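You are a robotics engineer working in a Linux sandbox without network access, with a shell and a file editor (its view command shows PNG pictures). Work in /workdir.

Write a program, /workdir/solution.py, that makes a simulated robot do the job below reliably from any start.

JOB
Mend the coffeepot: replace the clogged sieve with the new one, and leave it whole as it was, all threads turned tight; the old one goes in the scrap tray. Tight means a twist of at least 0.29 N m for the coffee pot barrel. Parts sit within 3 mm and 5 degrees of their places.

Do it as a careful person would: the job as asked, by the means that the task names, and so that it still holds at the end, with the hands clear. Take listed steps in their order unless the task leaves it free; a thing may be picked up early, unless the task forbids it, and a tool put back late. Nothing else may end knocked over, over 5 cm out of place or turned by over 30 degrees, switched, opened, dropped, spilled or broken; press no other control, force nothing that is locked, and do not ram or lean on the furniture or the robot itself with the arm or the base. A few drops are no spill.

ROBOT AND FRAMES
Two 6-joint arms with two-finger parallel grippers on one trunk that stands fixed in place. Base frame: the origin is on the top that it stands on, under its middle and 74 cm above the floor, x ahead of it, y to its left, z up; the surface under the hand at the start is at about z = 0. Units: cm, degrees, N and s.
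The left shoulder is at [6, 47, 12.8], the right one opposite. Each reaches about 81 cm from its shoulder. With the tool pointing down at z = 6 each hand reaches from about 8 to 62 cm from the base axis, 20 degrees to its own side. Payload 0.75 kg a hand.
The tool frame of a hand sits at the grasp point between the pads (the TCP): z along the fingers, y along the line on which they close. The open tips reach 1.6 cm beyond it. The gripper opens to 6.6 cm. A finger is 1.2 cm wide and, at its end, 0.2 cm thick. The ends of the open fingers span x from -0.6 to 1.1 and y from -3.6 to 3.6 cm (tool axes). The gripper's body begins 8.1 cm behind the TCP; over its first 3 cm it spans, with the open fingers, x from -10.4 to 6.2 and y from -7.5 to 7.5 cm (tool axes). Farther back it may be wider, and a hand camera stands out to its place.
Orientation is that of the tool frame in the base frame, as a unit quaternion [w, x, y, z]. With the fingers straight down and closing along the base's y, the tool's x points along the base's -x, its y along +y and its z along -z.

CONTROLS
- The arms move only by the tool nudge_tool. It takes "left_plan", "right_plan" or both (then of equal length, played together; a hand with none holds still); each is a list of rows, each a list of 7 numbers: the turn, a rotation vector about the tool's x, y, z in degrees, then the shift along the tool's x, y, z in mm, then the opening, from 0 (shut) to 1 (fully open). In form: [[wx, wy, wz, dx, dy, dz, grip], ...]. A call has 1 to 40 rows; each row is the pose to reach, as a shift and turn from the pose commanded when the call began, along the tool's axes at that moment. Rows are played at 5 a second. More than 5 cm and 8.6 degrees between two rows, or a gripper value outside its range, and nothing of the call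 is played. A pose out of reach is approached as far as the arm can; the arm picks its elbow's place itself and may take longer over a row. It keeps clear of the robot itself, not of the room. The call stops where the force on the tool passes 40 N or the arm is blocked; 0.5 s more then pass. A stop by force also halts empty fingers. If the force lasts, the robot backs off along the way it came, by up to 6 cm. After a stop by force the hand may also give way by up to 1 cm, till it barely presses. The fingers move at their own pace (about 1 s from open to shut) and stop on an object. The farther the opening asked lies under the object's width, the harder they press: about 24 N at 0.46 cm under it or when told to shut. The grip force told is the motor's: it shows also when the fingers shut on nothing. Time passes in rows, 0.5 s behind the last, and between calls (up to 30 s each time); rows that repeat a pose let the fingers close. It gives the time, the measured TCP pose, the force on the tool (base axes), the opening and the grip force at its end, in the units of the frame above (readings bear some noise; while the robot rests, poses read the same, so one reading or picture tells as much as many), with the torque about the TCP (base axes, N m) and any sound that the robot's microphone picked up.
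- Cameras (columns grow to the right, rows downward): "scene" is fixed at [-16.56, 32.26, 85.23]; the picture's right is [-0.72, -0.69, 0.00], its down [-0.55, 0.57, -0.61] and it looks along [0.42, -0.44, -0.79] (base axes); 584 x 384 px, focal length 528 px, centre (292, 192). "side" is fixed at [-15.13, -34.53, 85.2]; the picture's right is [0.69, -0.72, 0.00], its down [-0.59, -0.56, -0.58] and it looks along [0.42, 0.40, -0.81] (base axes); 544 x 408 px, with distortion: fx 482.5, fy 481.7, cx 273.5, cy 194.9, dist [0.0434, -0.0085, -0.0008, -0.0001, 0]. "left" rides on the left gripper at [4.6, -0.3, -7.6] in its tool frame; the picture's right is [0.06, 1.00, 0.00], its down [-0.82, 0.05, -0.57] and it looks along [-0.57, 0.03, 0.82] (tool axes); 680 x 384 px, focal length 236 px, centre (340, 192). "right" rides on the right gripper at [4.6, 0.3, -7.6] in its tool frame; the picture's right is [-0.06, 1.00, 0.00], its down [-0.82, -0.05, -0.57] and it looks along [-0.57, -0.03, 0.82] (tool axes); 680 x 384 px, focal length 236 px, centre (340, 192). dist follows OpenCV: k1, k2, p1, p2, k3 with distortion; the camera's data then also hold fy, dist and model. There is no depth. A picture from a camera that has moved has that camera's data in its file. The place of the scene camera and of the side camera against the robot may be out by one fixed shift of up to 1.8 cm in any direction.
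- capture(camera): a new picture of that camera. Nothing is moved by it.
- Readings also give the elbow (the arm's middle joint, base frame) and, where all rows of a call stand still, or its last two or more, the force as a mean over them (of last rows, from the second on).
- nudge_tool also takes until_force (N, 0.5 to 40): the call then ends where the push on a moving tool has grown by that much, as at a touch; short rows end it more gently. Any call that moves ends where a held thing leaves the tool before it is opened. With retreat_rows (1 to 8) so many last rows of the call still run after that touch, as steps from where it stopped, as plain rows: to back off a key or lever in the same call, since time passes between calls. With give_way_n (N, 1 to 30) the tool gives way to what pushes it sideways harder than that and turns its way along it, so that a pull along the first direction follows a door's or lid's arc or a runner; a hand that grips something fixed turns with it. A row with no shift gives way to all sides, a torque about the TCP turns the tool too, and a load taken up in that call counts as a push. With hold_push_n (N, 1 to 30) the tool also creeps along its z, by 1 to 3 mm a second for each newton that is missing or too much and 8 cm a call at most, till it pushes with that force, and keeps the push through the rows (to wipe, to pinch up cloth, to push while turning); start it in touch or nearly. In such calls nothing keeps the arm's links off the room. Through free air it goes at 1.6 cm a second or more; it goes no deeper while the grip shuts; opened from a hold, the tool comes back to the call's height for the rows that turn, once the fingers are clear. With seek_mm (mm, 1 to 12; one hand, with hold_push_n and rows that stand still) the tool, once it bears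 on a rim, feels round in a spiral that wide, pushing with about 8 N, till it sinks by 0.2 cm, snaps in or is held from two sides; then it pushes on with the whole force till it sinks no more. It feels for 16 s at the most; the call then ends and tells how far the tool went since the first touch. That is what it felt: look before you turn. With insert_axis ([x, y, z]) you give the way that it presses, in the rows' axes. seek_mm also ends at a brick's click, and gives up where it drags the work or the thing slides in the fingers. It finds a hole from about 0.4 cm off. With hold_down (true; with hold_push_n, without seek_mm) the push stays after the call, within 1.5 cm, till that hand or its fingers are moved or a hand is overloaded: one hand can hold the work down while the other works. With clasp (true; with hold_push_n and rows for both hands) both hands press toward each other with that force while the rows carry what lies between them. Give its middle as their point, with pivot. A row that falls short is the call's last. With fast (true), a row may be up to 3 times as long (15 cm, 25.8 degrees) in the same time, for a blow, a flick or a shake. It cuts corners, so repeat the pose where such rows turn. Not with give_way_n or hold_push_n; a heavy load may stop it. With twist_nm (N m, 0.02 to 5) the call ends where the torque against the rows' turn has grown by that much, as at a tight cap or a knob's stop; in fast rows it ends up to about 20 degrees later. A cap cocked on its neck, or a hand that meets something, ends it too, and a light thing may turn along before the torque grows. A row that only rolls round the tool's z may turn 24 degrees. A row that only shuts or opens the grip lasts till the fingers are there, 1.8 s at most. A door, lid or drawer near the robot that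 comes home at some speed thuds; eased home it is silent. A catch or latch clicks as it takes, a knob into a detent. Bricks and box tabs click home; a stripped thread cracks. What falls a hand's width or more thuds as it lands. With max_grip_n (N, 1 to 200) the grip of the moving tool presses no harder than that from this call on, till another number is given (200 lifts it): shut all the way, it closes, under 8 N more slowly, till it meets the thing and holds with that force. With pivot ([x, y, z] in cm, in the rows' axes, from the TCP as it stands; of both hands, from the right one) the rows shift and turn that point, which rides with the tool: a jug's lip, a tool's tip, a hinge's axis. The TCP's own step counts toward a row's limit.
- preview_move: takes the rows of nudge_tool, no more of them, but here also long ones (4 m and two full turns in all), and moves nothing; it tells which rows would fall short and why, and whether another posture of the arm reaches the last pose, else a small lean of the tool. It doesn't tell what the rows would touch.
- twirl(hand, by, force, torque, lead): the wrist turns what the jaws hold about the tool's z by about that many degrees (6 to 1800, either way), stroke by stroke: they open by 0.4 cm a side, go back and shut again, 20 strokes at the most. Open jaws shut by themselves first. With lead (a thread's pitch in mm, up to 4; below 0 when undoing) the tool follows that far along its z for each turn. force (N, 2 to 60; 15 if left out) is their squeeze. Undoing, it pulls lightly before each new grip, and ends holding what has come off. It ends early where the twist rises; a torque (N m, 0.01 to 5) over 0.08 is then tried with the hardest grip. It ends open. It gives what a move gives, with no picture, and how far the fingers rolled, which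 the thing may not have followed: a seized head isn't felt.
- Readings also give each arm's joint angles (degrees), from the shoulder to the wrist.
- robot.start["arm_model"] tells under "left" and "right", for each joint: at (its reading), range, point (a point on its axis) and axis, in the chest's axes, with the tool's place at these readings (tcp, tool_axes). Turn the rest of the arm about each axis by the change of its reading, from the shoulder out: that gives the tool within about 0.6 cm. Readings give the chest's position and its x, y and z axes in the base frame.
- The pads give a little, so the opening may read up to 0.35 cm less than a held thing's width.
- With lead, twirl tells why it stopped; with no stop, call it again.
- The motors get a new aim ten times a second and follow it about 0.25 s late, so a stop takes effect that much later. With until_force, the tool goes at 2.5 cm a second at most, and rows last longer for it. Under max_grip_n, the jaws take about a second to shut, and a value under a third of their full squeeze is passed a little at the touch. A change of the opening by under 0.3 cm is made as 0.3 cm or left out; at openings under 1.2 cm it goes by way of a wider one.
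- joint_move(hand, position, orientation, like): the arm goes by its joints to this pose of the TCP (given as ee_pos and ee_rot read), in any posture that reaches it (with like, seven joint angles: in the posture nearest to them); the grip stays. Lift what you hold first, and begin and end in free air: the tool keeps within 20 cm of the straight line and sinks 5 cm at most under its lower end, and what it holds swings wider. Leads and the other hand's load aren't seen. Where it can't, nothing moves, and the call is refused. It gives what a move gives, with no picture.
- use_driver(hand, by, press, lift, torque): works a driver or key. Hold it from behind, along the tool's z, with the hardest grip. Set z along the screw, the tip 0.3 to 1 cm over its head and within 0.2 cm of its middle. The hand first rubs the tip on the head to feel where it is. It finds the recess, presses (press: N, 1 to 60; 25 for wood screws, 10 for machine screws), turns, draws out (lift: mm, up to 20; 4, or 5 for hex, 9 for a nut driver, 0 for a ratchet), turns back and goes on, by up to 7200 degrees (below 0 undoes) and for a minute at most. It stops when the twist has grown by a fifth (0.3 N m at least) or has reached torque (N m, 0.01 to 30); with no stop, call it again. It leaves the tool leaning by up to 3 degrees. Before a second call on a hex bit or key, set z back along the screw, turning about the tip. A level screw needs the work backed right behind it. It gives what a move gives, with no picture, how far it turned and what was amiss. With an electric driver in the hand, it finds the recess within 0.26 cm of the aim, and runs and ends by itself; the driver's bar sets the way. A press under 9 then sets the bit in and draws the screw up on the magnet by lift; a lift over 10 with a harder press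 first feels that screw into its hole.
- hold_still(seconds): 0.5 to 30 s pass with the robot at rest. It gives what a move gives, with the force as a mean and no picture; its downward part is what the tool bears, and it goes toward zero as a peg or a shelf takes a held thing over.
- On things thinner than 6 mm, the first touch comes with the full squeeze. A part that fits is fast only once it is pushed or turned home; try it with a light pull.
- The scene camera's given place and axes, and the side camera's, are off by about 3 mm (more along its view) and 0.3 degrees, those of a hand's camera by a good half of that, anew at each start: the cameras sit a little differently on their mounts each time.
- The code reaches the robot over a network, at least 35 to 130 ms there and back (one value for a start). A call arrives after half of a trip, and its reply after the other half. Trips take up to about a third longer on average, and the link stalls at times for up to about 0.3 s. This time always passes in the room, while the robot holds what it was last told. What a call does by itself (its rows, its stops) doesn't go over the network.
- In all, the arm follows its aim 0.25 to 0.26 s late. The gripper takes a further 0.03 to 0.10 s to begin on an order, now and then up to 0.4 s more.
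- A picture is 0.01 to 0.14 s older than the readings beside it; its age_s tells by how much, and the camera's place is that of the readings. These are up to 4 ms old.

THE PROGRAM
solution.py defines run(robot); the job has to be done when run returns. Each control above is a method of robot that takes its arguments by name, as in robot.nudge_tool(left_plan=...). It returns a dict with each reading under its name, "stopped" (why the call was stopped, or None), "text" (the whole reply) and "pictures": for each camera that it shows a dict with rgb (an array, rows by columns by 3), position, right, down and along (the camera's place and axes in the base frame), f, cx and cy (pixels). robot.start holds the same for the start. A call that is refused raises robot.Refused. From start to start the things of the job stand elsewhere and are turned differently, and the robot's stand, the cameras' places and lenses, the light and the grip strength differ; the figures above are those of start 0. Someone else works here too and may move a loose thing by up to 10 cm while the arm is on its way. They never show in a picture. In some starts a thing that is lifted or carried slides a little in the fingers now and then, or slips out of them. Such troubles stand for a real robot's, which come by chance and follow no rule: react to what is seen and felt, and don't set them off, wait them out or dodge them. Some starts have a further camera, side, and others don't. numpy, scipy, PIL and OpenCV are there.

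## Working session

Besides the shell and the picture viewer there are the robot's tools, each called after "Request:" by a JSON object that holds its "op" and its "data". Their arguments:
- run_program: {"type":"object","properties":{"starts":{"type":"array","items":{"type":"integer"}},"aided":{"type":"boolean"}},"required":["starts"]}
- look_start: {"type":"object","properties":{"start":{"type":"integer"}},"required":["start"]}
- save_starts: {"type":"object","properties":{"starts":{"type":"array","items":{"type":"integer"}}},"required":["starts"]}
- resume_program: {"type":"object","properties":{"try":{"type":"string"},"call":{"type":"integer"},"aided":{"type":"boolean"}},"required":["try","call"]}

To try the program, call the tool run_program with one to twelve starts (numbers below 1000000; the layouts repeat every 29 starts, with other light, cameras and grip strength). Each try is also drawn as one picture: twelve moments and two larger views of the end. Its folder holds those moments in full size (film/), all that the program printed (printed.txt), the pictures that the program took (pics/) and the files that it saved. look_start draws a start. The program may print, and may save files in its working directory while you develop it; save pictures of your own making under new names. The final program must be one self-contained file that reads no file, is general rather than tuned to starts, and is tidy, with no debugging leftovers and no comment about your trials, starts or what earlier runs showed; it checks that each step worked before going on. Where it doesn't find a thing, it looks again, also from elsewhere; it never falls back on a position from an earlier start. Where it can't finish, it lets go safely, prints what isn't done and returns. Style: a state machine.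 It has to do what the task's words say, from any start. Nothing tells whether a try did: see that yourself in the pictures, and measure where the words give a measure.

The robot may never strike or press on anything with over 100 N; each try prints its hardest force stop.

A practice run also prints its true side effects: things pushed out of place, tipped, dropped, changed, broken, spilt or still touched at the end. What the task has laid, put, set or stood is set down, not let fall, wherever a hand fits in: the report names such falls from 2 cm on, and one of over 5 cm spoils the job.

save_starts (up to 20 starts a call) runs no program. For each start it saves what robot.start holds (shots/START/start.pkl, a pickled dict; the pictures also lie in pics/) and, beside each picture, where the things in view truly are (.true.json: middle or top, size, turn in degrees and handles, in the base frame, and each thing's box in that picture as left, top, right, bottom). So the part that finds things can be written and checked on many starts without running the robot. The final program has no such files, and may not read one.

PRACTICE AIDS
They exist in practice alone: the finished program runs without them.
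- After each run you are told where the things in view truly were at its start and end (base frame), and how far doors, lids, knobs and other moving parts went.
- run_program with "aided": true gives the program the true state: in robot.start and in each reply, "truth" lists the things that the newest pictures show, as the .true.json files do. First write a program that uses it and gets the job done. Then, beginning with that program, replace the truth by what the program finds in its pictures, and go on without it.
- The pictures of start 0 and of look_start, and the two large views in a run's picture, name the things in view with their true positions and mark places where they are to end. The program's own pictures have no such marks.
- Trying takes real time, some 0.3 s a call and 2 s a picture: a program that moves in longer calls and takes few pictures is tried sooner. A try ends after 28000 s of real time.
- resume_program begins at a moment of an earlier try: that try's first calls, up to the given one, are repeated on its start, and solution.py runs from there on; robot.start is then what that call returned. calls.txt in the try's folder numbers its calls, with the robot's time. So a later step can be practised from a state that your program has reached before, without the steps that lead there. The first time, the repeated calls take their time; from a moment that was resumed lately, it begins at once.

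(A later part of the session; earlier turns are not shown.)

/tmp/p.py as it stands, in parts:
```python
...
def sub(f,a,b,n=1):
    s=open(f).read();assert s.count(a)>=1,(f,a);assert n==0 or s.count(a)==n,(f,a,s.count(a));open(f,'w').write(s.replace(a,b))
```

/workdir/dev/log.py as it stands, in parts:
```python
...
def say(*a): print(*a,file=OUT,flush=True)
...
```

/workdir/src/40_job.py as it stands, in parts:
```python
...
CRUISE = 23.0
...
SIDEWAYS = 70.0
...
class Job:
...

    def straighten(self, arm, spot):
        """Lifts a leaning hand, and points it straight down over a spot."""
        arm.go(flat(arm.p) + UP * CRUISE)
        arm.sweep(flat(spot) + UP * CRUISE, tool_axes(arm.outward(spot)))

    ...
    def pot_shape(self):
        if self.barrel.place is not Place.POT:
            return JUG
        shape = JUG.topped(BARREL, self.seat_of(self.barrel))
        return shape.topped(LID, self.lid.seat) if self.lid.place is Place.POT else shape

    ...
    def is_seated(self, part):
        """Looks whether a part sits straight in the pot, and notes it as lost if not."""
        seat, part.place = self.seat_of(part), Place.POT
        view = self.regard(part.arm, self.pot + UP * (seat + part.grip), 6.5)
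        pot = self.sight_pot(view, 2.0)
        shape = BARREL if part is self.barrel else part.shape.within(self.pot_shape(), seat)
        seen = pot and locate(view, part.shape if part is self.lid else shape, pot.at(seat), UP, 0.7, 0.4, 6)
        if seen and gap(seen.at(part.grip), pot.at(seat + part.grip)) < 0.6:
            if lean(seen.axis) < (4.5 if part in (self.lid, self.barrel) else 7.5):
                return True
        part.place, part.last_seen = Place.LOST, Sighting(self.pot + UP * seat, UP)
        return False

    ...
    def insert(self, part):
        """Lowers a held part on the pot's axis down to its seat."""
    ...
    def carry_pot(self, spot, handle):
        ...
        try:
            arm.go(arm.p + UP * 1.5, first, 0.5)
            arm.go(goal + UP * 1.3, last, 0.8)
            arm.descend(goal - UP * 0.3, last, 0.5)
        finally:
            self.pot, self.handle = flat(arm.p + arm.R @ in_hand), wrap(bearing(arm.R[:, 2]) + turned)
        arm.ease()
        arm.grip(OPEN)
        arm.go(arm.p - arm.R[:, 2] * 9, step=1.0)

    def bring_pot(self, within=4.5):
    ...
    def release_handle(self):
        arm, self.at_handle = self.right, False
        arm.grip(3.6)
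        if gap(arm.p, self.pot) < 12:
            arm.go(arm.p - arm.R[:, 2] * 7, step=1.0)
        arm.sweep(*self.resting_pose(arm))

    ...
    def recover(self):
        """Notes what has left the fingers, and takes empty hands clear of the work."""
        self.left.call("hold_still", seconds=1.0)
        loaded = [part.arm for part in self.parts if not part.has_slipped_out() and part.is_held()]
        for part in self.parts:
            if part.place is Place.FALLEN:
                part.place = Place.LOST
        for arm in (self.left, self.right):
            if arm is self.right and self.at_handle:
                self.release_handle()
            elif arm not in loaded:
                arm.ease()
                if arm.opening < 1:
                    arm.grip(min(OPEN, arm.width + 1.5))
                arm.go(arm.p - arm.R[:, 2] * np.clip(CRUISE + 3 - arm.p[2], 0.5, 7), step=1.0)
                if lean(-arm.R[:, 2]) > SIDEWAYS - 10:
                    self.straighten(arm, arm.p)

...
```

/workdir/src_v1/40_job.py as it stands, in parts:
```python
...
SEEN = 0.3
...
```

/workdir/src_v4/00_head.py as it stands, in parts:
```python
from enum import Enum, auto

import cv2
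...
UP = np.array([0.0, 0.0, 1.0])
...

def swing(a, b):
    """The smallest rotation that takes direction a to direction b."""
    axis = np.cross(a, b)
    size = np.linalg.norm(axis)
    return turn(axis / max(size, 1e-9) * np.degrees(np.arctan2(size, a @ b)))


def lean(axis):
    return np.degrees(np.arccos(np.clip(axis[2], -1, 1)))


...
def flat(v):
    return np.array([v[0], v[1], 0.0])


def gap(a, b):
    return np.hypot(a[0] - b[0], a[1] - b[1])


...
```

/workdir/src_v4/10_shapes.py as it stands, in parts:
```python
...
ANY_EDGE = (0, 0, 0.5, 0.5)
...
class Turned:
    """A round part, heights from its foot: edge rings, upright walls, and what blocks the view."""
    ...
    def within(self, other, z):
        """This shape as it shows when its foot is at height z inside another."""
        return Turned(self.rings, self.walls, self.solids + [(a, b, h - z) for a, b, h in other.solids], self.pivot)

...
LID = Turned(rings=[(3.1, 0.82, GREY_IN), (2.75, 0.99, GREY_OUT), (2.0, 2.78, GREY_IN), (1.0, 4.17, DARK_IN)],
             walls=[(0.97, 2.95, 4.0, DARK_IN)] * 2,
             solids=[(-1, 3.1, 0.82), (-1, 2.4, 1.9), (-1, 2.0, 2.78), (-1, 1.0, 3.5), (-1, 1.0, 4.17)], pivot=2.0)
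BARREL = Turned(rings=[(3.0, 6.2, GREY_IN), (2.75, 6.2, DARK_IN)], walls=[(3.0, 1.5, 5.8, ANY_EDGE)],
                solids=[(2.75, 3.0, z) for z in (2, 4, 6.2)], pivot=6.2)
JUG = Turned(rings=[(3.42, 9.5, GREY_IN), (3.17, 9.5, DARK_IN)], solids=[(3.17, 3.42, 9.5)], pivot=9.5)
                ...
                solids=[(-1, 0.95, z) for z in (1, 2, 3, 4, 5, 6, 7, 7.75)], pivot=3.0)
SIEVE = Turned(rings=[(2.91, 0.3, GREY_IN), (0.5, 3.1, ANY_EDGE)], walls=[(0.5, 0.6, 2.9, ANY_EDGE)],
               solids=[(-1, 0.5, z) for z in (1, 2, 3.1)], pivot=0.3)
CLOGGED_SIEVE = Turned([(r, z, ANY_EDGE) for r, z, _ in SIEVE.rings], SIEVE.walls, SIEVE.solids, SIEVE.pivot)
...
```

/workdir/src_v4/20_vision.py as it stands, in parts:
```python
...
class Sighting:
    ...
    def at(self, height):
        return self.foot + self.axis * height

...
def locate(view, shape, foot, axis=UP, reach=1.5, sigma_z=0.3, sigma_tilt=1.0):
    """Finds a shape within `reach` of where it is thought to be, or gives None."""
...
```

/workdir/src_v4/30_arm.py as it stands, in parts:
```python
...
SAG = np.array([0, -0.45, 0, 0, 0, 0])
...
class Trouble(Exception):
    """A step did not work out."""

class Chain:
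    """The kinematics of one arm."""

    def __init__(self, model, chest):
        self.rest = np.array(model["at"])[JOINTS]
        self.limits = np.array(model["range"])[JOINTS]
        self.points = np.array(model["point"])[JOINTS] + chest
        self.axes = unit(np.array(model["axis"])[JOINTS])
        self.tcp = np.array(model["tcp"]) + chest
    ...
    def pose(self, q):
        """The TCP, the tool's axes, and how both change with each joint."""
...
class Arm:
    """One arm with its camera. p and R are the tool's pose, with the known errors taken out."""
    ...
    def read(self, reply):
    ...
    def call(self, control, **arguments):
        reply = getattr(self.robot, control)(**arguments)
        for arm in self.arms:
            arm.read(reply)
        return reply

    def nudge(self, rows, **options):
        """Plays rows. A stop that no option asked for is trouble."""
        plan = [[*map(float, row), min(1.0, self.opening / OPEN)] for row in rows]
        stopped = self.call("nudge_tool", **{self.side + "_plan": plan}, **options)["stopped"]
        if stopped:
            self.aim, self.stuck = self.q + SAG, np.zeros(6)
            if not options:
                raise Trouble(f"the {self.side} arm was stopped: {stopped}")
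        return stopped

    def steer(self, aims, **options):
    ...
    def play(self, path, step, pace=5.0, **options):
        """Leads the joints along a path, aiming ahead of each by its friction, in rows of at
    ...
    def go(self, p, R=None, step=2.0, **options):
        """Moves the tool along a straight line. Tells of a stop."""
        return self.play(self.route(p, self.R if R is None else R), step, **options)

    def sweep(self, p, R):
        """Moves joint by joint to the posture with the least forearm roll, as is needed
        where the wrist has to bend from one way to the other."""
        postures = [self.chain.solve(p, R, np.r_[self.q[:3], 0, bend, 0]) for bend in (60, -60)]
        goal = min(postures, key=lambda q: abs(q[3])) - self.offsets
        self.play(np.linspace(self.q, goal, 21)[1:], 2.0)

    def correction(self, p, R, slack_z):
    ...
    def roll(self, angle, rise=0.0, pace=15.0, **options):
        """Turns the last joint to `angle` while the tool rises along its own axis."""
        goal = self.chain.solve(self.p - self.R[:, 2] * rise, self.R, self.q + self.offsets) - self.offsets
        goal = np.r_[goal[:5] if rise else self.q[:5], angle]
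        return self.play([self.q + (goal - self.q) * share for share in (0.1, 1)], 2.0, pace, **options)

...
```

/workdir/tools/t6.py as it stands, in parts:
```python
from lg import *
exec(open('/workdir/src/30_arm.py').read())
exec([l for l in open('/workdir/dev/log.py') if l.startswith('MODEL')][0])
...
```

```bash
cd /workdir && cat /tmp/p.py; cat > /tmp/e.py <<'EOF'
import sys;sys.path.insert(0,'/tmp')
from p import sub
A='src/30_arm.py';J='src/40_job.py';S='src/10_shapes.py';H='src/00_head.py'
sub(H,'from enum import Enum, auto\n','from contextlib import suppress\nfrom enum import Enum, auto\n')
sub(H,'def swing(a, b):','''def to_quat(matrix):
    return np.roll(Rotation.from_matrix(matrix).as_quat(), 1)


def swing(a, b):''')
sub(A,'''class Chain:''','''class OutOfReach(Trouble):
    """An arm fell short of a pose."""


class Chain:''')
sub(A,'''        stopped = self.call("nudge_tool", **{self.side + "_plan": plan}, **options)["stopped"]
        if stopped:
            self.aim, self.stuck = self.q + SAG, np.zeros(6)
            if not options:
                raise Trouble(f"the {self.side} arm was stopped: {stopped}")
        return stopped
''','''        reply = self.call("nudge_tool", **{self.side + "_plan": plan}, **options)
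        stopped, short = reply["stopped"], "out of reach" in reply["text"]
        if stopped or short:
            self.aim, self.stuck = self.q + SAG, np.zeros(6)
        if stopped and not options:
            raise Trouble(f"the {self.side} arm was stopped: {stopped}")
        if short:
            raise OutOfReach(f"the {self.side} arm does not reach that far")
        return stopped
''')
sub(A,'''        """Moves joint by joint to the posture with the least forearm roll, as is needed
        where the wrist has to bend from one way to the other."""
''','''        """Moves joint by joint to the posture with the least forearm roll, as is needed where the
        wrist has to bend from one way to the other. Rows may stall at the straight wrist."""
''')
sub(A,'''        self.play(np.linspace(self.q, goal, 21)[1:], 2.0)
''','''        with suppress(OutOfReach):
            self.play(np.linspace(self.q, goal, 21)[1:], 2.0)
        if np.abs(self.q - goal).max() > 8:
            p, R, _ = self.chain.pose(goal + SAG)
            stopped = self.call("joint_move", hand=self.side, position=p.tolist(), orientation=to_quat(R).tolist(),
                                like=np.insert(goal, 2, 0).tolist())["stopped"]
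            self.aim, self.stuck = self.q + SAG, np.zeros(6)
            if stopped:
                raise Trouble(f"the {self.side} arm was stopped: {stopped}")
''')
sub(J,'''        arm.go(flat(arm.p) + UP * CRUISE)
        arm.sweep(flat(spot)''','''        with suppress(OutOfReach):
            arm.go(flat(arm.p) + UP * CRUISE)
        arm.sweep(flat(spot)''')
sub(J,'''        if gap(arm.p, self.pot) < 12:
            arm.go(arm.p - arm.R[:, 2] * 7, step=1.0)
''','''        if gap(arm.p, self.pot) < 12:
            self.withdraw(arm, 7)
''')
sub(J,'''    def straighten(self, arm, spot):''','''    def withdraw(self, arm, distance):
        with suppress(OutOfReach):
            arm.go(arm.p - arm.R[:, 2] * distance, step=1.0)

    def straighten(self, arm, spot):''')
sub(J,'''        arm.go(arm.p - arm.R[:, 2] * 9, step=1.0)
''','''        self.withdraw(arm, 9)
''')
sub(J,'''                arm.go(arm.p - arm.R[:, 2] * np.clip(CRUISE + 3 - arm.p[2], 0.5, 7), step=1.0)
                if lean(-arm.R[:, 2]) > SIDEWAYS - 10:
''','''                self.withdraw(arm, np.clip(CRUISE + 3 - arm.p[2], 0.5, 7))
                if lean(-arm.R[:, 2]) > SIDEWAYS - 10 or arm.q[4] < 15 or abs(arm.q[3]) > 90:
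''')
sub(S,'''SIEVE = Turned(''','''TAMPER_KNOB = Turned(rings=[(0.97, 7.85, ANY_EDGE)], walls=[(0.97, 6.4, 7.8, ANY_EDGE)], pivot=7.0)
SIEVE = Turned(''') if False else None
s=open(S).read()
s=s.replace('\nSIEVE = Turned(','\nTAMPER_KNOB = Turned(rings=[(0.97, 7.85, ANY_EDGE)], walls=[(0.97, 6.4, 7.8, ANY_EDGE)], pivot=7.0)\nSIEVE = Turned(');open(S,'w').write(s)
sub(J,'''        shape = BARREL if part is self.barrel else part.shape.within(self.pot_shape(), seat)
        seen = pot and locate(view, part.shape if part is self.lid else shape, pot.at(seat), UP, 0.7, 0.4, 6)
        if seen and gap(seen.at(part.grip), pot.at(seat + part.grip)) < 0.6:
            if lean(seen.axis) < (4.5 if part in (self.lid, self.barrel) else 7.5):
                return True
''','''        shape, slant = {self.lid: (LID, 4.5), self.barrel: (BARREL, 4.5), self.tamper: (TAMPER_KNOB, 12)}.get(
            part, (part.shape.within(JUG, seat), 7.5))
        seen = pot and locate(view, shape, pot.at(seat), UP, 0.7, 0.4, 6)
        if seen and seen.score > 0.4 and lean(seen.axis) < slant and gap(
                seen.at(part.grip), pot.at(seat + part.grip)) < 0.45:
            return True
''')
EOF
python3 /tmp/e.py && cat > dev/e16.py <<'EOF'
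_put=Job.put_in;SEEN=set()
def experiment(s,part):
    if part.name not in SEEN:
        SEEN.add(part.name);keep=(part.place,part.last_seen,s.pot)
        say('NEG',part.name,'call',NCALL[0]);r=s.is_seated(part);say('NEGRESULT',part.name,r)
        part.place,part.last_seen,s.pot=keep
    return _put(s,part)
Job.put_in=experiment
EOF
./rs 048_start39 248 && ./mk log main state
```

```text
import re
def sub(f,a,b,n=1):
    s=open(f).read();assert s.count(a)>=1,(f,a);assert n==0 or s.count(a)==n,(f,a,s.count(a));open(f,'w').write(s.replace(a,b))
SCRAP_SIEVE
```

Request:
{"op": "resume_program", "data": {"try": "048_start39", "call": 248, "aided": true}}

```text
start 39: the program ran to its end; ended at 748 s after 301 calls; force stops 0; side effects: none; picture: runs/050_start39/film.png
truly, at the start (base frame, cm): coffee pot jug middle [32.9, 1.3, 4.8], turned -131.0 degrees; new sieve middle [20.3, 26.7, 2.4], turned -4.0 degrees; coffee pot lid middle [33.1, 1.5, 16.5], turned -131.0 degrees; coffee pot barrel middle [33.1, 1.5, 11.7], turned -131.0 degrees; pasado scrap top [25.1, -22.1, 0.4], turned -116.0 degrees; scrap tray middle [25.1, -22.1, 0.9], turned -116.0 degrees; coffee pot board middle [25.6, 26.4, 0.4], turned -111.0 degrees; coffee pot leaflet middle [55.8, 4.2, 13.3], turned -85.0 degrees
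truly, at the end (base frame, cm): coffee pot jug middle [32.9, 0.9, 4.8], turned -134.0 degrees; new sieve middle [33.1, 1.1, 9.8], turned -38.0 degrees; coffee pot lid middle [33.1, 1.1, 16.5], turned -126.0 degrees; coffee pot barrel middle [33.1, 1.1, 11.7], turned 92.0 degrees; clogged sieve middle [25.2, -22.2, 2.0], turned -138.0 degrees; pasado scrap top [25.1, -22.1, 0.4], turned -116.0 degrees; coffee pot board middle [25.6, 26.4, 0.4], turned -111.0 degrees; scrap tray middle [25.1, -22.1, 0.9], turned -116.0 degrees; blue school t-shirt middle [50.0, 42.4, 3.2], its own corners (two of the hem, then the upper outer ends) [[42.1, 41.9, 0.1], [49.3, 42.8, 0.1], [54.9, 32.6, 0.1], [44.5, 50.1, 0.1]], the middle of its top edge [58.4, 40.2, 0.5], 20% lying open
```

```bash
cd /workdir && ./sm 050; W=260 ./o 050_start39 '/set_down/,$d' 'new tam lid bar' | head -20;  grep -A4 "== is_seated" runs/050_start39/out.txt | grep "fit\|->" | cut -c1-130
```

```text
050_start39 last=RETURN_POT  Tz=0.57 grip 25.9  742 []
#### STATE SCRAP_SIEVE call 248
== take_off ['clogged sieve'] call 248 engaged 0
== find_tray [] call 248 engaged 0
== release_handle [] call 248 engaged 0
249 r grip<release_handle 330s [19.51 -4.97  5.34] z [23.2 42.6] q 35 -29 -22 F [ 0.2 -1.6  1. ] Tz 0.04 w 3.59 0.1   
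250 r go<withdraw 333s [ 16.81 -10.19   9.32] z [23.2 43. ] q 48 -26 -34 F [ 1.   9.1 -5.5] Tz -0.07 w 3.59 0.1   
251 r sweep<release_handle 337s [ 19.73 -26.98  26.05] z [0.1 0.5] q 2 95 -2 F [ 0.4  0.3 -7.3] Tz 0.03 w 3.59 0.0   
252 l go<pass_over 339s [34.35 35.62 22.71] z [ 0.7 -0.3] q -1 88 1 F [ 0.8 -0.8 -5.4] Tz -0.03 w 6.59 0.0   
253 l go<pass_over 341s [19.82 27.05 26.1 ] z [0.1 0.2] q -1 96 1 F [ 1.7 -1.5 -5.1] Tz -0.03 w 6.59 0.1   
254 r go<pass_over 343s [ 27.09 -20.2   23.52] z [-0.4 -1.1] q 1 91 -2 F [-6.2 -6.8 -5.1] Tz 0.04 w 3.59 0.0   
256 PIC r jug[22.5,1.6,4.8] y-116 t0
   -> pot [22.37  1.71  0.  ] handle -118.0 tray [ 25.2 -22.6   0. ]
257 r go<pass_over 347s [22.63  1.71 22.88] z [ 0.  -0.2] q 2 110 -2 F [ -6.4 -18.9  -9.2] Tz -0.06 w 3.59 0.1   
258 r go<pass_over 349s [22.29  1.83 18.11] z [-0.1 -0.5] q 2 97 -2 F [ 6.4 21.4  5.2] Tz -0.06 w 3.59 0.0   
260 PIC r jug[22.5,1.6,4.8] y-116 t0 old[22.6,1.8,9.9] y-116 t0
    fit JUG [22.74  1.21 -0.13] ax [0.6 0.8] top [22.84  1.35  9.37] sc 0.56 d [ 0.46 -0.36 -0.13] 3.0
    dq [-0.01  0.32 -0.07 -1.79  1.07  2.19] -> [22.75  1.19 -0.09] [0.6 0.8]
261 r grip<close_on 351s [22.25  1.75 18.13] z [ 0.  -0.1] q 2 96 -3 F [ 6.7 19.   5.7] Tz -0.01 w 3.0 0.0   
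262 r go<settle 353s [22.97  1.68 14.36] z [-0.1  0.4] q 2 88 -2 F [1.  5.1 4.3] Tz 0.05 w 3.0 0.0   
264 PIC r jug[22.5,1.6,4.8] y-116 t0 old[22.6,1.8,9.9] y-116 t0
    fit JUG [21.78  1.53 -0.66] ax [ 2.7 -0.6] top [22.23  1.43  8.83] sc 0.39 d [ 0.03 -0.14 -0.67] 2.0
    fit WITHIN [22.29  1.44  7.72] ax [-0.6  1.3] top [22.29  1.45  8.02] sc 0.62 d [0.11 0.01 0.09] 0.7
    fit OPEN_POT [22.24  1.65 -0.16] ax [0.4 0.4] top [22.34  1.74 15.24] sc 0.58 d [ 0.22  0.21 -0.16] 2.0
    fit BARREL [22.21  1.85  9.11] ax [ 1.1 -0.9] top [22.33  1.75 15.31] sc 0.55 d [0.03 0.05 0.07] 0.7
    fit OPEN_POT [22.69  1.67 -0.01] ax [-0.2  0.4] top [22.65  1.77 14.78] sc 0.57 d [-0.02  0.06 -0.02] 2.0
    fit TAMPER_KNOB [23.24  1.35  8.57] ax [-4.   3.3] top [22.75  1.76 15.54] sc 0.59 d [ 0.08  0.03 -0.04] 0.7
    fit WHOLE_POT [22.66  1.7   0.08] ax [-0.   0.3] top [22.66  1.77 16.28] sc 0.55 d [0.02 0.1  0.08] 2.0
    fit LID [22.65  1.83 14.26] ax [ 0.3 -1. ] top [22.66  1.79 16.26] sc 0.57 d [-0.    0.03 -0.03] 0.7
    fit WHOLE_POT [32.76  0.74  0.14] ax [-0.1  0.2] top [32.73  0.81 16.34] sc 0.55 d [-0.2  -0.14  0.14] 2.0
```

```bash
cd /workdir && cat > dev/e17.py <<'EOF'
import sys
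_play=Arm.play;NS=[0]
def play(s,path,*a,**k):
    if sys._getframe(1).f_code.co_name=='sweep':
        NS[0]+=1
        if NS[0] in(2,3):
            n=max(1,int(np.abs(np.array(path)[:,4]).argmin()));_play(s,path[:n+1],*a,**k);say('FORCED STALL');s.aim=s.q+SAG
            raise OutOfReach('forced')
    return _play(s,path,*a,**k)
Arm.play=play
EOF
./mk log main e16 e17
```

```text
(no output)
```

Request:
{"op": "run_program", "data": {"starts": [46,47,48,49,50,51,52,53,54,55,56,57], "aided": true}}

```text
start 46: the program ran to its end; ended at 746 s after 551 calls; force stops 0; side effects: none; picture: runs/051_start46/film.png
truly, at the start (base frame, cm): coffee pot jug middle [31.9, -4.4, 4.8], turned -57.0 degrees; new sieve middle [19.7, 17.1, 2.3], turned 118.0 degrees; coffee pot lid middle [31.7, -4.2, 16.5], turned -57.0 degrees; coffee pot barrel middle [31.7, -4.2, 11.7], turned -57.0 degrees; pasado scrap top [23.7, -23.5, 0.4], turned -61.0 degrees; coffee pot leaflet middle [52.1, 6.5, 13.3], turned -90.0 degrees; scrap tray middle [23.7, -23.5, 0.9], turned -61.0 degrees; coffee pot board middle [29.2, 24.6, 0.4], turned -99.0 degrees
truly, at the end (base frame, cm): coffee pot jug middle [31.6, -4.5, 4.8], turned -65.0 degrees; new sieve middle [31.5, -4.3, 9.8], turned 89.0 degrees; coffee pot lid middle [31.6, -4.2, 16.5], turned -60.0 degrees; coffee pot barrel middle [31.5, -4.2, 11.7], turned 171.0 degrees; clogged sieve middle [24.0, -23.3, 2.0], turned -116.0 degrees; pasado scrap top [23.7, -23.5, 0.4], turned -61.0 degrees; scrap tray middle [23.7, -23.5, 0.9], turned -61.0 degrees; coffee pot board middle [29.2, 24.5, 0.4], turned -100.0 degrees; blue school t-shirt middle [50.0, 42.4, 3.2], its own corners (two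 of the hem, then the upper outer ends) [[42.1, 41.9, 0.1], [49.3, 42.8, 0.1], [54.9, 32.6, 0.1], [44.5, 50.1, 0.1]], the middle of its top edge [58.4, 40.2, 0.5], 20% lying open; coffee pot leaflet middle [52.1, 6.5, 13.3], turned -90.0 degrees

start 47: the program ran to its end; ended at 760 s after 536 calls; force stops 0; side effects: none; picture: runs/051_start47/film.png
truly, at the start (base frame, cm): coffee pot jug middle [35.1, -0.1, 4.8], turned -112.0 degrees; new sieve middle [20.4, 17.5, 2.2], turned 104.0 degrees; coffee pot lid middle [35.2, 0.2, 16.5], turned -112.0 degrees; coffee pot barrel middle [35.2, 0.2, 11.7], turned -112.0 degrees; pasado scrap top [24.8, -20.9, 0.4], turned -114.0 degrees; scrap tray middle [24.8, -20.9, 0.9], turned -114.0 degrees; coffee pot board middle [29.7, 25.3, 0.4], turned -88.0 degrees; coffee pot leaflet middle [55.0, -3.1, 13.3], turned -91.0 degrees
truly, at the end (base frame, cm): coffee pot jug middle [35.0, -0.1, 4.8], turned -114.0 degrees; new sieve middle [35.1, 0.1, 9.8], turned 0.0 degrees; coffee pot lid middle [35.2, 0.2, 16.5], turned -105.0 degrees; coffee pot barrel middle [35.1, 0.2, 11.7], turned -144.0 degrees; clogged sieve middle [25.1, -20.9, 2.0], turned -129.0 degrees; pasado scrap top [24.8, -20.9, 0.4], turned -114.0 degrees; coffee pot board middle [29.7, 25.3, 0.4], turned -88.0 degrees; scrap tray middle [24.8, -20.9, 0.9], turned -114.0 degrees; blue school t-shirt middle [50.0, 42.4, 3.2], its own corners (two of the hem, then the upper outer ends) [[42.1, 42.0, 0.1], [49.3, 42.8, 0.1], [54.9, 32.6, 0.1], [44.5, 50.1, 0.1]], the middle of its top edge [58.4, 40.2, 0.5], 20% lying open
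truly, parts that move: dial turns from 0 (shut) to 355 (open) degrees: 0 at the start, 0 to 0 on the way, 0 at the end

start 48: the program ran to its end; ended at 765 s after 537 calls; force stops 0; side effects: none; picture: runs/051_start48/film.png
truly, at the start (base frame, cm): coffee pot jug middle [23.7, -1.1, 4.8], turned -68.0 degrees; new sieve middle [37.6, 24.0, 2.4], turned 76.0 degrees; coffee pot lid middle [23.6, -0.9, 16.5], turned -68.0 degrees; coffee pot barrel middle [23.6, -0.9, 11.7], turned -68.0 degrees; pasado scrap top [22.9, -21.8, 0.4], turned -88.0 degrees; coffee pot board middle [29.4, 22.7, 0.4], turned -92.0 degrees; scrap tray middle [22.9, -21.8, 0.9], turned -88.0 degrees; coffee pot leaflet middle [52.5, -7.1, 13.3], turned -94.0 degrees
truly, at the end (base frame, cm): coffee pot jug middle [23.4, -1.3, 4.8], turned -75.0 degrees; new sieve middle [23.5, -1.1, 9.8], turned 123.0 degrees; coffee pot lid middle [23.4, -1.0, 16.5], turned -164.0 degrees; coffee pot barrel middle [23.4, -1.0, 11.7], turned -173.0 degrees; clogged sieve middle [23.2, -21.7, 2.0], turned -114.0 degrees; pasado scrap top [22.9, -21.8, 0.4], turned -88.0 degrees; scrap tray middle [22.9, -21.8, 0.9], turned -88.0 degrees; coffee pot board middle [29.4, 22.7, 0.4], turned -92.0 degrees; blue school t-shirt middle [50.0, 42.4, 3.2], its own corners (two of the hem, then the upper outer ends) [[42.1, 42.0, 0.1], [49.3, 42.8, 0.1], [54.9, 32.6, 0.1], [44.5, 50.1, 0.1]], the middle of its top edge [58.4, 40.2, 0.5], 20% lying open; coffee pot leaflet middle [52.5, -7.1, 13.3], turned -94.0 degrees

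start 49: the program ran to its end; ended at 775 s after 567 calls; force stops 0; side effects: none; picture: runs/051_start49/film.png
truly, at the start (base frame, cm): coffee pot jug middle [29.5, -1.8, 4.8], turned -116.0 degrees; new sieve middle [37.5, 22.9, 2.4], turned 62.0 degrees; coffee pot lid middle [29.7, -1.6, 16.5], turned -116.0 degrees; coffee pot barrel middle [29.7, -1.6, 11.7], turned -116.0 degrees; pasado scrap top [29.5, -23.9, 0.4], turned -96.0 degrees; scrap tray middle [29.5, -23.9, 0.9], turned -96.0 degrees; coffee pot leaflet middle [50.9, -11.6, 13.3], turned -92.0 degrees; coffee pot board middle [29.7, 22.2, 0.4], turned -89.0 degrees
truly, at the end (base frame, cm): coffee pot jug middle [29.2, -2.2, 4.8], turned -117.0 degrees; new sieve middle [29.2, -2.1, 9.8], turned 88.0 degrees; coffee pot lid middle [29.4, -2.0, 16.5], turned -121.0 degrees; coffee pot barrel middle [29.3, -2.0, 11.7], turned 140.0 degrees; clogged sieve middle [29.5, -24.0, 2.0], turned -141.0 degrees; pasado scrap top [29.5, -23.9, 0.4], turned -96.0 degrees; scrap tray middle [29.5, -23.9, 0.9], turned -96.0 degrees; coffee pot board middle [29.7, 22.2, 0.4], turned -89.0 degrees; coffee pot leaflet middle [50.9, -11.6, 13.3], turned -92.0 degrees; blue school t-shirt middle [50.0, 42.4, 3.2], its own corners (two of the hem, then the upper outer ends) [[42.1, 41.9, 0.1], [49.3, 42.8, 0.1], [54.9, 32.6, 0.1], [44.5, 50.1, 0.1]], the middle of its top edge [58.4, 40.2, 0.5], 20% lying open; pan support board middle [26.2, -43.5, -13.2], turned -90.0 degrees

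start 50: the program ran to its end; ended at 756 s after 556 calls; force stops 0; side effects: none; picture: runs/051_start50/film.png
truly, at the start (base frame, cm): coffee pot jug middle [33.3, -5.3, 4.8], turned -130.0 degrees; new sieve middle [23.4, 25.0, 2.4], turned -145.0 degrees; coffee pot lid middle [33.5, -5.1, 16.5], turned -130.0 degrees; coffee pot barrel middle [33.5, -5.1, 11.7], turned -130.0 degrees; pasado scrap top [25.8, -24.3, 0.4], turned -103.0 degrees; scrap tray middle [25.8, -24.3, 0.9], turned -103.0 degrees; coffee pot board middle [24.2, 25.2, 0.4], turned -71.0 degrees; coffee pot leaflet middle [54.1, -5.0, 13.3], turned -90.0 degrees
truly, at the end (base frame, cm): coffee pot jug middle [33.6, -5.9, 4.8], turned -133.0 degrees; new sieve middle [33.8, -5.7, 9.8], turned 177.0 degrees; coffee pot lid middle [33.9, -5.7, 16.5], turned 171.0 degrees; coffee pot barrel middle [33.8, -5.7, 11.7], turned -163.0 degrees; clogged sieve middle [25.9, -24.0, 2.0], turned -142.0 degrees; pasado scrap top [25.8, -24.3, 0.4], turned -103.0 degrees; coffee pot board middle [24.2, 25.2, 0.4], turned -71.0 degrees; scrap tray middle [25.8, -24.3, 0.9], turned -103.0 degrees; blue school t-shirt middle [50.0, 42.4, 3.2], its own corners (two of the hem, then the upper outer ends) [[42.1, 41.9, 0.1], [49.3, 42.8, 0.1], [54.9, 32.6, 0.1], [44.5, 50.1, 0.1]], the middle of its top edge [58.4, 40.2, 0.5], 20% lying open; pan support board middle [26.2, -43.5, -13.2], turned -90.0 degrees; coffee pot leaflet middle [54.1, -5.0, 13.3], turned -90.0 degrees; pan support middle [34.7, -47.7, -9.7], turned -90.0 degrees

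start 51: the program ran to its end; ended at 772 s after 592 calls; force stops 0; side effects: none; picture: runs/051_start51/film.png
truly, at the start (base frame, cm): coffee pot jug middle [26.6, 0.8, 4.8], turned -121.0 degrees; new sieve middle [33.5, 20.3, 2.4], turned -141.0 degrees; coffee pot lid middle [26.7, 1.0, 16.5], turned -121.0 degrees; coffee pot barrel middle [26.7, 1.0, 11.7], turned -121.0 degrees; pasado scrap top [27.5, -20.7, 0.4], turned -91.0 degrees; scrap tray middle [27.5, -20.7, 0.9], turned -91.0 degrees; coffee pot board middle [29.7, 23.9, 0.4], turned -90.0 degrees; coffee pot leaflet middle [52.9, 3.3, 13.3], turned -93.0 degrees
truly, at the end (base frame, cm): coffee pot jug middle [26.1, 0.9, 4.8], turned -126.0 degrees; new sieve middle [26.2, 1.1, 9.8], turned -145.0 degrees; coffee pot lid middle [26.3, 1.1, 16.5], turned -122.0 degrees; coffee pot barrel middle [26.3, 1.1, 11.7], turned 118.0 degrees; clogged sieve middle [27.7, -20.3, 2.0], turned -137.0 degrees; pasado scrap top [27.7, -20.6, 0.4], turned -91.0 degrees; coffee pot board middle [29.7, 23.9, 0.4], turned -90.0 degrees; scrap tray middle [27.7, -20.6, 0.9], turned -91.0 degrees; blue school t-shirt middle [50.0, 42.4, 3.2], its own corners (two of the hem, then the upper outer ends) [[42.1, 41.9, 0.1], [49.3, 42.8, 0.1], [54.9, 32.6, 0.1], [44.5, 50.1, 0.1]], the middle of its top edge [58.4, 40.2, 0.5], 20% lying open; coffee pot leaflet middle [52.9, 3.3, 13.3], turned -93.0 degrees

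start 52: the program ran to its end; ended at 781 s after 585 calls; force stops 0; side effects: none; picture: runs/051_start52/film.png
truly, at the start (base frame, cm): coffee pot jug middle [31.6, -0.8, 4.8], turned -145.0 degrees; new sieve middle [21.4, 18.9, 2.4], turned 175.0 degrees; coffee pot lid middle [31.8, -0.7, 16.5], turned -145.0 degrees; coffee pot barrel middle [31.8, -0.7, 11.7], turned -145.0 degrees; pasado scrap top [25.9, -22.7, 0.4], turned -115.0 degrees; scrap tray middle [25.9, -22.7, 0.9], turned -115.0 degrees; coffee pot board middle [26.8, 25.8, 0.4], turned -83.0 degrees; coffee pot leaflet middle [52.7, 6.3, 13.3], turned -91.0 degrees
truly, at the end (base frame, cm): coffee pot jug middle [31.4, -1.3, 4.8], turned -151.0 degrees; new sieve middle [31.6, -1.3, 9.8], turned -144.0 degrees; coffee pot lid middle [31.7, -1.2, 16.5], turned -148.0 degrees; coffee pot barrel middle [31.6, -1.2, 11.7], turned 103.0 degrees; clogged sieve middle [26.1, -22.5, 2.0], turned -138.0 degrees; pasado scrap top [25.9, -22.7, 0.4], turned -115.0 degrees; coffee pot board middle [26.9, 25.7, 0.4], turned -83.0 degrees; scrap tray middle [25.9, -22.7, 0.9], turned -115.0 degrees; blue school t-shirt middle [50.0, 42.4, 3.2], its own corners (two of the hem, then the upper outer ends) [[42.1, 42.0, 0.1], [49.3, 42.8, 0.1], [54.9, 32.6, 0.1], [44.5, 50.1, 0.1]], the middle of its top edge [58.4, 40.2, 0.5], 20% lying open; coffee pot leaflet middle [52.7, 6.3, 13.3], turned -91.0 degrees

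start 53: the program ran to its end; ended at 731 s after 541 calls; force stops 0; side effects: none; picture: runs/051_start53/film.png
truly, at the start (base frame, cm): coffee pot jug middle [15.3, 7.4, 4.8], turned -99.0 degrees; new sieve middle [25.6, 22.1, 2.4], turned -168.0 degrees; coffee pot lid middle [15.4, 7.7, 16.5], turned -99.0 degrees; coffee pot barrel middle [15.4, 7.7, 11.7], turned -99.0 degrees; pasado scrap top [23.3, -18.3, 0.4], turned -64.0 degrees; coffee pot board middle [24.4, 27.8, 0.4], turned -92.0 degrees; blue school t-shirt middle [45.0, 47.4, 3.2], its own corners (two of the hem, then the upper outer ends) [[37.1, 47.0, 0.1], [44.3, 47.8, 0.1], [49.9, 37.6, 0.1], [39.5, 55.1, 0.1]], the middle of its top edge [53.4, 45.2, 0.5], 20% lying open; coffee pot leaflet middle [48.1, -1.4, 13.3], turned -95.0 degrees; scrap tray middle [23.3, -18.3, 0.9], turned -64.0 degrees
truly, at the end (base frame, cm): coffee pot jug middle [15.0, 7.1, 4.8], turned -107.0 degrees; new sieve middle [15.0, 7.4, 9.8], turned 74.0 degrees; coffee pot lid middle [15.0, 7.4, 16.5], turned -73.0 degrees; coffee pot barrel middle [15.0, 7.4, 11.7], turned 108.0 degrees; clogged sieve middle [23.3, -18.1, 2.0], turned -110.0 degrees; pasado scrap top [23.3, -18.3, 0.4], turned -64.0 degrees; coffee pot board middle [24.4, 27.8, 0.4], turned -92.0 degrees; scrap tray middle [23.3, -18.3, 0.9], turned -64.0 degrees; blue school t-shirt middle [45.0, 47.4, 3.2], its own corners (two of the hem, then the upper outer ends) [[37.1, 47.0, 0.1], [44.3, 47.8, 0.1], [49.9, 37.6, 0.1], [39.5, 55.1, 0.1]], the middle of its top edge [53.4, 45.2, 0.5], 20% lying open; coffee pot leaflet middle [48.1, -1.4, 13.3], turned -95.0 degrees
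truly, parts that move: dial turns from 0 (shut) to 355 (open) degrees: 0 at the start, 0 to 0 on the way, 0 at the end

start 54: the program ran to its end; ended at 712 s after 540 calls; force stops 0; side effects: none; picture: runs/051_start54/film.png
truly, at the start (base frame, cm): coffee pot jug middle [17.9, -4.5, 4.8], turned -85.0 degrees; new sieve middle [22.8, 17.6, 2.2], turned 132.0 degrees; coffee pot lid middle [17.9, -4.2, 16.5], turned -85.0 degrees; coffee pot barrel middle [17.9, -4.2, 11.7], turned -85.0 degrees; pasado scrap top [23.9, -24.8, 0.4], turned -79.0 degrees; scrap tray middle [23.9, -24.8, 0.9], turned -79.0 degrees; coffee pot leaflet middle [53.5, 0.6, 13.3], turned -79.0 degrees; coffee pot board middle [27.7, 26.5, 0.4], turned -97.0 degrees
truly, at the end (base frame, cm): coffee pot jug middle [17.4, -4.7, 4.8], turned -95.0 degrees; new sieve middle [17.4, -4.6, 9.8], turned 63.0 degrees; coffee pot lid middle [17.4, -4.4, 16.5], turned -93.0 degrees; coffee pot barrel middle [17.4, -4.5, 11.7], turned 161.0 degrees; clogged sieve middle [24.1, -24.6, 2.0], turned -115.0 degrees; pasado scrap top [23.9, -24.8, 0.4], turned -79.0 degrees; scrap tray middle [23.9, -24.8, 0.9], turned -79.0 degrees; coffee pot board middle [27.8, 26.5, 0.4], turned -97.0 degrees; blue school t-shirt middle [50.0, 42.4, 3.2], its own corners (two of the hem, then the upper outer ends) [[42.1, 41.9, 0.1], [49.3, 42.8, 0.1], [54.9, 32.6, 0.1], [44.5, 50.1, 0.1]], the middle of its top edge [58.4, 40.2, 0.5], 20% lying open

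start 55: the program ran to its end; ended at 785 s after 587 calls; force stops 0; side effects: none; picture: runs/051_start55/film.png
truly, at the start (base frame, cm): coffee pot jug middle [14.6, 3.8, 4.8], turned -92.0 degrees; new sieve middle [20.4, 18.0, 2.4], turned -148.0 degrees; coffee pot lid middle [14.6, 4.1, 16.5], turned -92.0 degrees; coffee pot barrel middle [14.6, 4.1, 11.7], turned -92.0 degrees; pasado scrap top [25.0, -16.6, 0.4], turned -96.0 degrees; coffee pot leaflet middle [48.9, -5.8, 13.3], turned -98.0 degrees; scrap tray middle [25.0, -16.6, 0.9], turned -96.0 degrees; coffee pot board middle [23.5, 26.6, 0.4], turned -72.0 degrees; blue school t-shirt middle [45.0, 47.4, 3.2], its own corners (two of the hem, then the upper outer ends) [[37.1, 46.9, 0.1], [44.3, 47.8, 0.1], [50.0, 37.6, 0.1], [39.5, 55.1, 0.1]], the middle of its top edge [53.4, 45.2, 0.5], 20% lying open
truly, at the end (base frame, cm): coffee pot jug middle [14.7, 3.4, 4.8], turned -97.0 degrees; new sieve middle [14.8, 3.7, 9.8], turned -158.0 degrees; coffee pot lid middle [14.8, 3.8, 16.5], turned -96.0 degrees; coffee pot barrel middle [14.8, 3.7, 11.7], turned -140.0 degrees; clogged sieve middle [25.0, -16.4, 2.0], turned -108.0 degrees; pasado scrap top [25.0, -16.6, 0.4], turned -96.0 degrees; coffee pot board middle [23.5, 26.6, 0.4], turned -72.0 degrees; scrap tray middle [25.0, -16.6, 0.9], turned -96.0 degrees; coffee pot leaflet middle [48.9, -5.8, 13.3], turned -98.0 degrees; blue school t-shirt middle [45.0, 47.4, 3.2], its own corners (two of the hem, then the upper outer ends) [[37.1, 46.9, 0.1], [44.3, 47.8, 0.1], [50.0, 37.6, 0.1], [39.5, 55.1, 0.1]], the middle of its top edge [53.4, 45.2, 0.5], 20% lying open
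truly, parts that move: dial turns from 0 (shut) to 355 (open) degrees: 0 at the start, 0 to 0 on the way, 0 at the end

start 56: the program ran to its end; ended at 799 s after 562 calls; force stops 0; side effects: none; picture: runs/051_start56/film.png
truly, at the start (base frame, cm): coffee pot jug middle [20.6, 1.5, 4.8], turned -67.0 degrees; new sieve middle [34.4, 21.4, 2.4], turned -83.0 degrees; coffee pot lid middle [20.5, 1.8, 16.5], turned -67.0 degrees; coffee pot barrel middle [20.5, 1.8, 11.7], turned -67.0 degrees; pasado scrap top [23.9, -24.4, 0.4], turned -102.0 degrees; coffee pot board middle [28.3, 22.0, 0.4], turned -85.0 degrees; scrap tray middle [23.9, -24.4, 0.9], turned -102.0 degrees; coffee pot leaflet middle [55.3, -2.1, 13.3], turned -97.0 degrees; blue school t-shirt middle [50.0, 42.4, 3.2], its own corners (two of the hem, then the upper outer ends) [[42.1, 41.9, 0.1], [49.3, 42.8, 0.1], [54.9, 32.6, 0.1], [44.5, 50.1, 0.1]], the middle of its top edge [58.4, 40.2, 0.5], 20% lying open
truly, at the end (base frame, cm): coffee pot jug middle [21.1, 1.0, 4.8], turned -69.0 degrees; new sieve middle [21.0, 1.2, 9.8], turned -52.0 degrees; coffee pot lid middle [21.0, 1.2, 16.5], turned -37.0 degrees; coffee pot barrel middle [21.0, 1.2, 11.7], turned -161.0 degrees; clogged sieve middle [24.0, -24.3, 2.0], turned -118.0 degrees; pasado scrap top [24.0, -24.4, 0.4], turned -102.0 degrees; scrap tray middle [24.0, -24.4, 0.9], turned -102.0 degrees; coffee pot board middle [28.3, 22.0, 0.4], turned -85.0 degrees; blue school t-shirt middle [50.0, 42.4, 3.2], its own corners (two of the hem, then the upper outer ends) [[42.1, 41.9, 0.1], [49.3, 42.8, 0.1], [54.9, 32.6, 0.1], [44.5, 50.1, 0.1]], the middle of its top edge [58.4, 40.2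, 0.5], 20% lying open

start 57: the program ran to its end; ended at 784 s after 557 calls; force stops 0; side effects: none; picture: runs/051_start57/film.png
truly, at the start (base frame, cm): coffee pot jug middle [36.3, 1.3, 4.8], turned -106.0 degrees; new sieve middle [22.1, 22.9, 2.4], turned -3.0 degrees; coffee pot lid middle [36.3, 1.6, 16.5], turned -106.0 degrees; coffee pot barrel middle [36.3, 1.6, 11.7], turned -106.0 degrees; pasado scrap top [30.4, -19.8, 0.4], turned -93.0 degrees; scrap tray middle [30.4, -19.8, 0.9], turned -93.0 degrees; coffee pot board middle [27.2, 28.7, 0.4], turned -92.0 degrees; coffee pot leaflet middle [54.2, -3.6, 13.3], turned -90.0 degrees
truly, at the end (base frame, cm): coffee pot jug middle [36.1, 0.9, 4.8], turned -112.0 degrees; new sieve middle [36.1, 1.1, 9.8], turned -87.0 degrees; coffee pot lid middle [36.2, 1.2, 16.5], turned -106.0 degrees; coffee pot barrel middle [36.2, 1.1, 11.7], turned 155.0 degrees; clogged sieve middle [30.3, -19.3, 2.0], turned -126.0 degrees; pasado scrap top [30.5, -19.7, 0.4], turned -93.0 degrees; coffee pot board middle [27.2, 28.7, 0.4], turned -92.0 degrees; scrap tray middle [30.5, -19.7, 0.9], turned -93.0 degrees; blue school t-shirt middle [50.0, 47.4, 3.2], its own corners (two of the hem, then the upper outer ends) [[42.1, 46.9, 0.1], [49.3, 47.8, 0.1], [55.0, 37.6, 0.1], [44.5, 55.1, 0.1]], the middle of its top edge [58.4, 45.2, 0.5], 20% lying open; coffee pot leaflet middle [54.2, -3.6, 13.3], turned -90.0 degrees
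truly, parts that move: dial turns from 0 (shut) to 355 (open) degrees: 0 at the start, 0 to 0 on the way, 0 at the end
```

```bash
cd /workdir; ./sm 051; for d in runs/051_start*; do echo $d $(grep NEGRESULT $d/out.txt | cut -d' ' -f2- | tr '\n' ';'); done; grep -h -A1 "FORCED" runs/051_start4[67]/out.txt | cut -c1-110; grep -c "out of reach" runs/051_start*/out.txt | grep -v ":0"; grep -h -B3 "NEGRESULT" runs/051_start*/out.txt | grep -E "fit (WITHIN|BARREL|LID|TAMPER_KNOB)" | sed 's/\[[^]]*\] ax/ax/; s/top \[[^]]*\]//' | sort | cut -c1-100
```

```text
051_start46 last=RETURN_POT  Tz=0.63 grip 29.4  727 []
051_start47 last=RETURN_POT  Tz=0.53 grip 25.1  727 []
051_start48 last=RETURN_POT  Tz=0.55 grip 31.4  727 []
051_start49 last=RETURN_POT  Tz=0.52 grip 30.4  749 []
051_start50 last=RETURN_POT  Tz=0.57 grip 33.3  726 []
051_start51 last=RETURN_POT  Tz=0.58 grip 31.1  743 ['BARREL_ON@324: the barrel is no longer where it was', 'BARREL_ON@334: the barrel is no longer where it was']
051_start52 last=RETURN_POT  Tz=0.56 grip 25.1  746 ['TAMPER_IN@436: the tamper is no longer where it was', 'TAMPER_IN@446: the tamper is no longer where it was']
051_start53 last=RETURN_POT  Tz=0.52 grip 29.7  776 []
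051_start54 last=RETURN_POT  Tz=0.63 grip 28.0  743 []
051_start55 last=RETURN_POT  Tz=0.5 grip 26.2  726 ['LID_ON@498: the lid is no longer where it was', 'LID_ON@508: the lid is no longer where it was']
051_start56 last=RETURN_POT  Tz=0.54 grip 28.2  727 ['SIEVE_IN@281: the new sieve is no longer where it was', 'SIEVE_IN@291: the new sieve is no longer where it was']
051_start57 last=RETURN_POT  Tz=0.61 grip 31.5  727 []
runs/051_start46 new sieve False;barrel False;tamper False;lid False;
runs/051_start47 new sieve False;barrel False;tamper False;lid False;
runs/051_start48 new sieve False;barrel False;tamper False;lid False;
runs/051_start49 new sieve True;barrel False;tamper False;lid False;
runs/051_start50 new sieve False;barrel False;tamper False;lid False;
runs/051_start51 new sieve False;barrel False;tamper False;lid False;
runs/051_start52 new sieve False;barrel False;tamper False;lid False;
runs/051_start53 new sieve False;barrel False;tamper False;lid False;
runs/051_start54 new sieve False;barrel False;tamper False;lid False;
runs/051_start55 new sieve False;barrel False;tamper False;lid False;
runs/051_start56 new sieve False;barrel False;tamper False;lid False;
runs/051_start57 new sieve False;barrel False;tamper False;lid False;
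FORCED STALL
223 r sweep<release_handle 312s [ 20.07 -26.99  25.16] z [-0.8 -1.4] q 1 97 -4 F [ 0.5  0.7 -6.5] Tz -0.01 w 3
--
FORCED STALL
356 r sweep<hold_handle 480s [ 22.37 -10.11  10.39] z [ 8.9 47.9] q -55 -23 36 F [-1.7  2.4  4.8] Tz -0.19 w 3
--
FORCED STALL
221 r sweep<release_handle 320s [ 19.92 -26.93  25.22] z [-0.9 -1. ] q -4 96 2 F [ 0.5  0.  -6.1] Tz 0.0 w 3.6
--
FORCED STALL
362 r sweep<hold_handle 504s [16.75 -9.7  10.33] z [16.7 45.6] q 17 -17 -13 F [1.7 2.1 5.2] Tz 0.05 w 2.96 0.1
runs/051_start46/out.txt:1
runs/051_start57/out.txt:1
    fit LID ax [ 6.6 -3.9]  sc 0.32 d [ 0.18 -0.34 -0.5 ] 0.7
    fit LID ax [ 7.1 -4. ]  sc 0.33 d [ 0.13 -0.03  0.12] 0.7
    fit LID ax [ 8.1 -5.3]  sc 0.31 d [ 0.18 -0.11  0.18] 0.7
    fit LID ax [ 8.5 -2.7]  sc 0.34 d [ 0.2  -0.05  0.06] 0.7
    fit LID ax [ 8.5 -4.9]  sc 0.34 d [ 0.16 -0.05  0.27] 0.7
    fit LID ax [ 8.7 -4.2]  sc 0.33 d [ 0.24 -0.12  0.13] 0.7
    fit LID ax [ 9.1 -2.9]  sc 0.36 d [ 0.19 -0.01  0.22] 0.7
    fit LID ax [ 9.2 -4.9]  sc 0.33 d [ 0.17 -0.02  0.17] 0.7
    fit LID ax [ 9.6 -3.2]  sc 0.35 d [0.2  0.01 0.21] 0.7
    fit LID ax [ 9.6 -3.9]  sc 0.35 d [ 0.23 -0.07  0.13] 0.7
    fit LID ax [ 9.6 -5.2]  sc 0.34 d [ 0.18 -0.05  0.23] 0.7
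    fit LID ax [ 9.9 -2.9]  sc 0.35 d [ 0.25 -0.06  0.14] 0.7
    fit TAMPER_KNOB ax [ 0.3 -2.5]  sc 0.32 d [-0.09  0.48 -0.45] 0.7
    fit TAMPER_KNOB ax [ 4.  -3.9]  sc 0.37 d [-0.85  0.73 -0.92] 0.7
    fit TAMPER_KNOB ax [-0.7  0.1]  sc 0.37 d [-0.09  0.3  -0.95] 0.7
    fit TAMPER_KNOB ax [-0.7 -0.4]  sc 0.38 d [-0.06  0.29 -1.28] 0.7
    fit TAMPER_KNOB ax [-0.7 -0.8]  sc 0.42 d [-0.23  0.56 -1.13] 0.7
    fit TAMPER_KNOB ax [-0.9  0.7]  sc 0.33 d [-0.1   0.48 -0.19] 0.7
    fit TAMPER_KNOB ax [-2.3 -3.9]  sc 0.36 d [-0.05  0.59 -0.77] 0.7
    fit TAMPER_KNOB ax [-4.8 -2. ]  sc 0.35 d [-0.09  0.43 -0.74] 0.7
    fit TAMPER_KNOB ax [0.3 2.1]  sc 0.36 d [-0.1   0.48 -0.94] 0.7
    fit TAMPER_KNOB ax [0.4 4.4]  sc 0.36 d [-0.1   0.57 -0.31] 0.7
    fit TAMPER_KNOB ax [0.8 5.3]  sc 0.42 d [-0.29  0.43 -0.22] 0.7
    fit TAMPER_KNOB ax [1.2 4.6]  sc 0.33 d [-0.11  0.38 -1.1 ] 0.7
    fit WITHIN ax [ 0.2 -0.3]  sc 0.52 d [-0.06  0.25  0.74] 0.7
    fit WITHIN ax [ 0.6 -6.4]  sc 0.31 d [0.03 0.76 1.75] 0.7
    fit WITHIN ax [ 0.8 -4.6]  sc 0.35 d [-0.02  0.01  0.5 ] 0.7
    fit WITHIN ax [ 1.4 -1.1]  sc 0.35 d [-0.43 -0.03  1.95] 0.7
    fit WITHIN ax [ 2. -4.]  sc 0.39 d [-0.41  0.53  1.48] 0.7
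    fit WITHIN ax [-1.5  1.7]  sc 0.40 d [-0.29  0.44  0.95] 0.7
    fit WITHIN ax [-3.4  1.3]  sc 0.37 d [-0.31  0.13  2.04] 0.7
    fit WITHIN ax [-3.7  0.8]  sc 0.42 d [-0.35  0.39  0.91] 0.7
    fit WITHIN ax [-3.9 -0.7]  sc 0.33 d [-0.24  0.56  1.44] 0.7
    fit WITHIN ax [-3.9 -6.2]  sc 0.49 d [-0.46  0.39  1.26] 0.7
    fit WITHIN ax [1.6 3.4]  sc 0.40 d [-0.27  0.46  0.97] 0.7
    fit WITHIN ax [3.1 1.8]  sc 0.36 d [-0.06  0.61  1.41] 0.7
```

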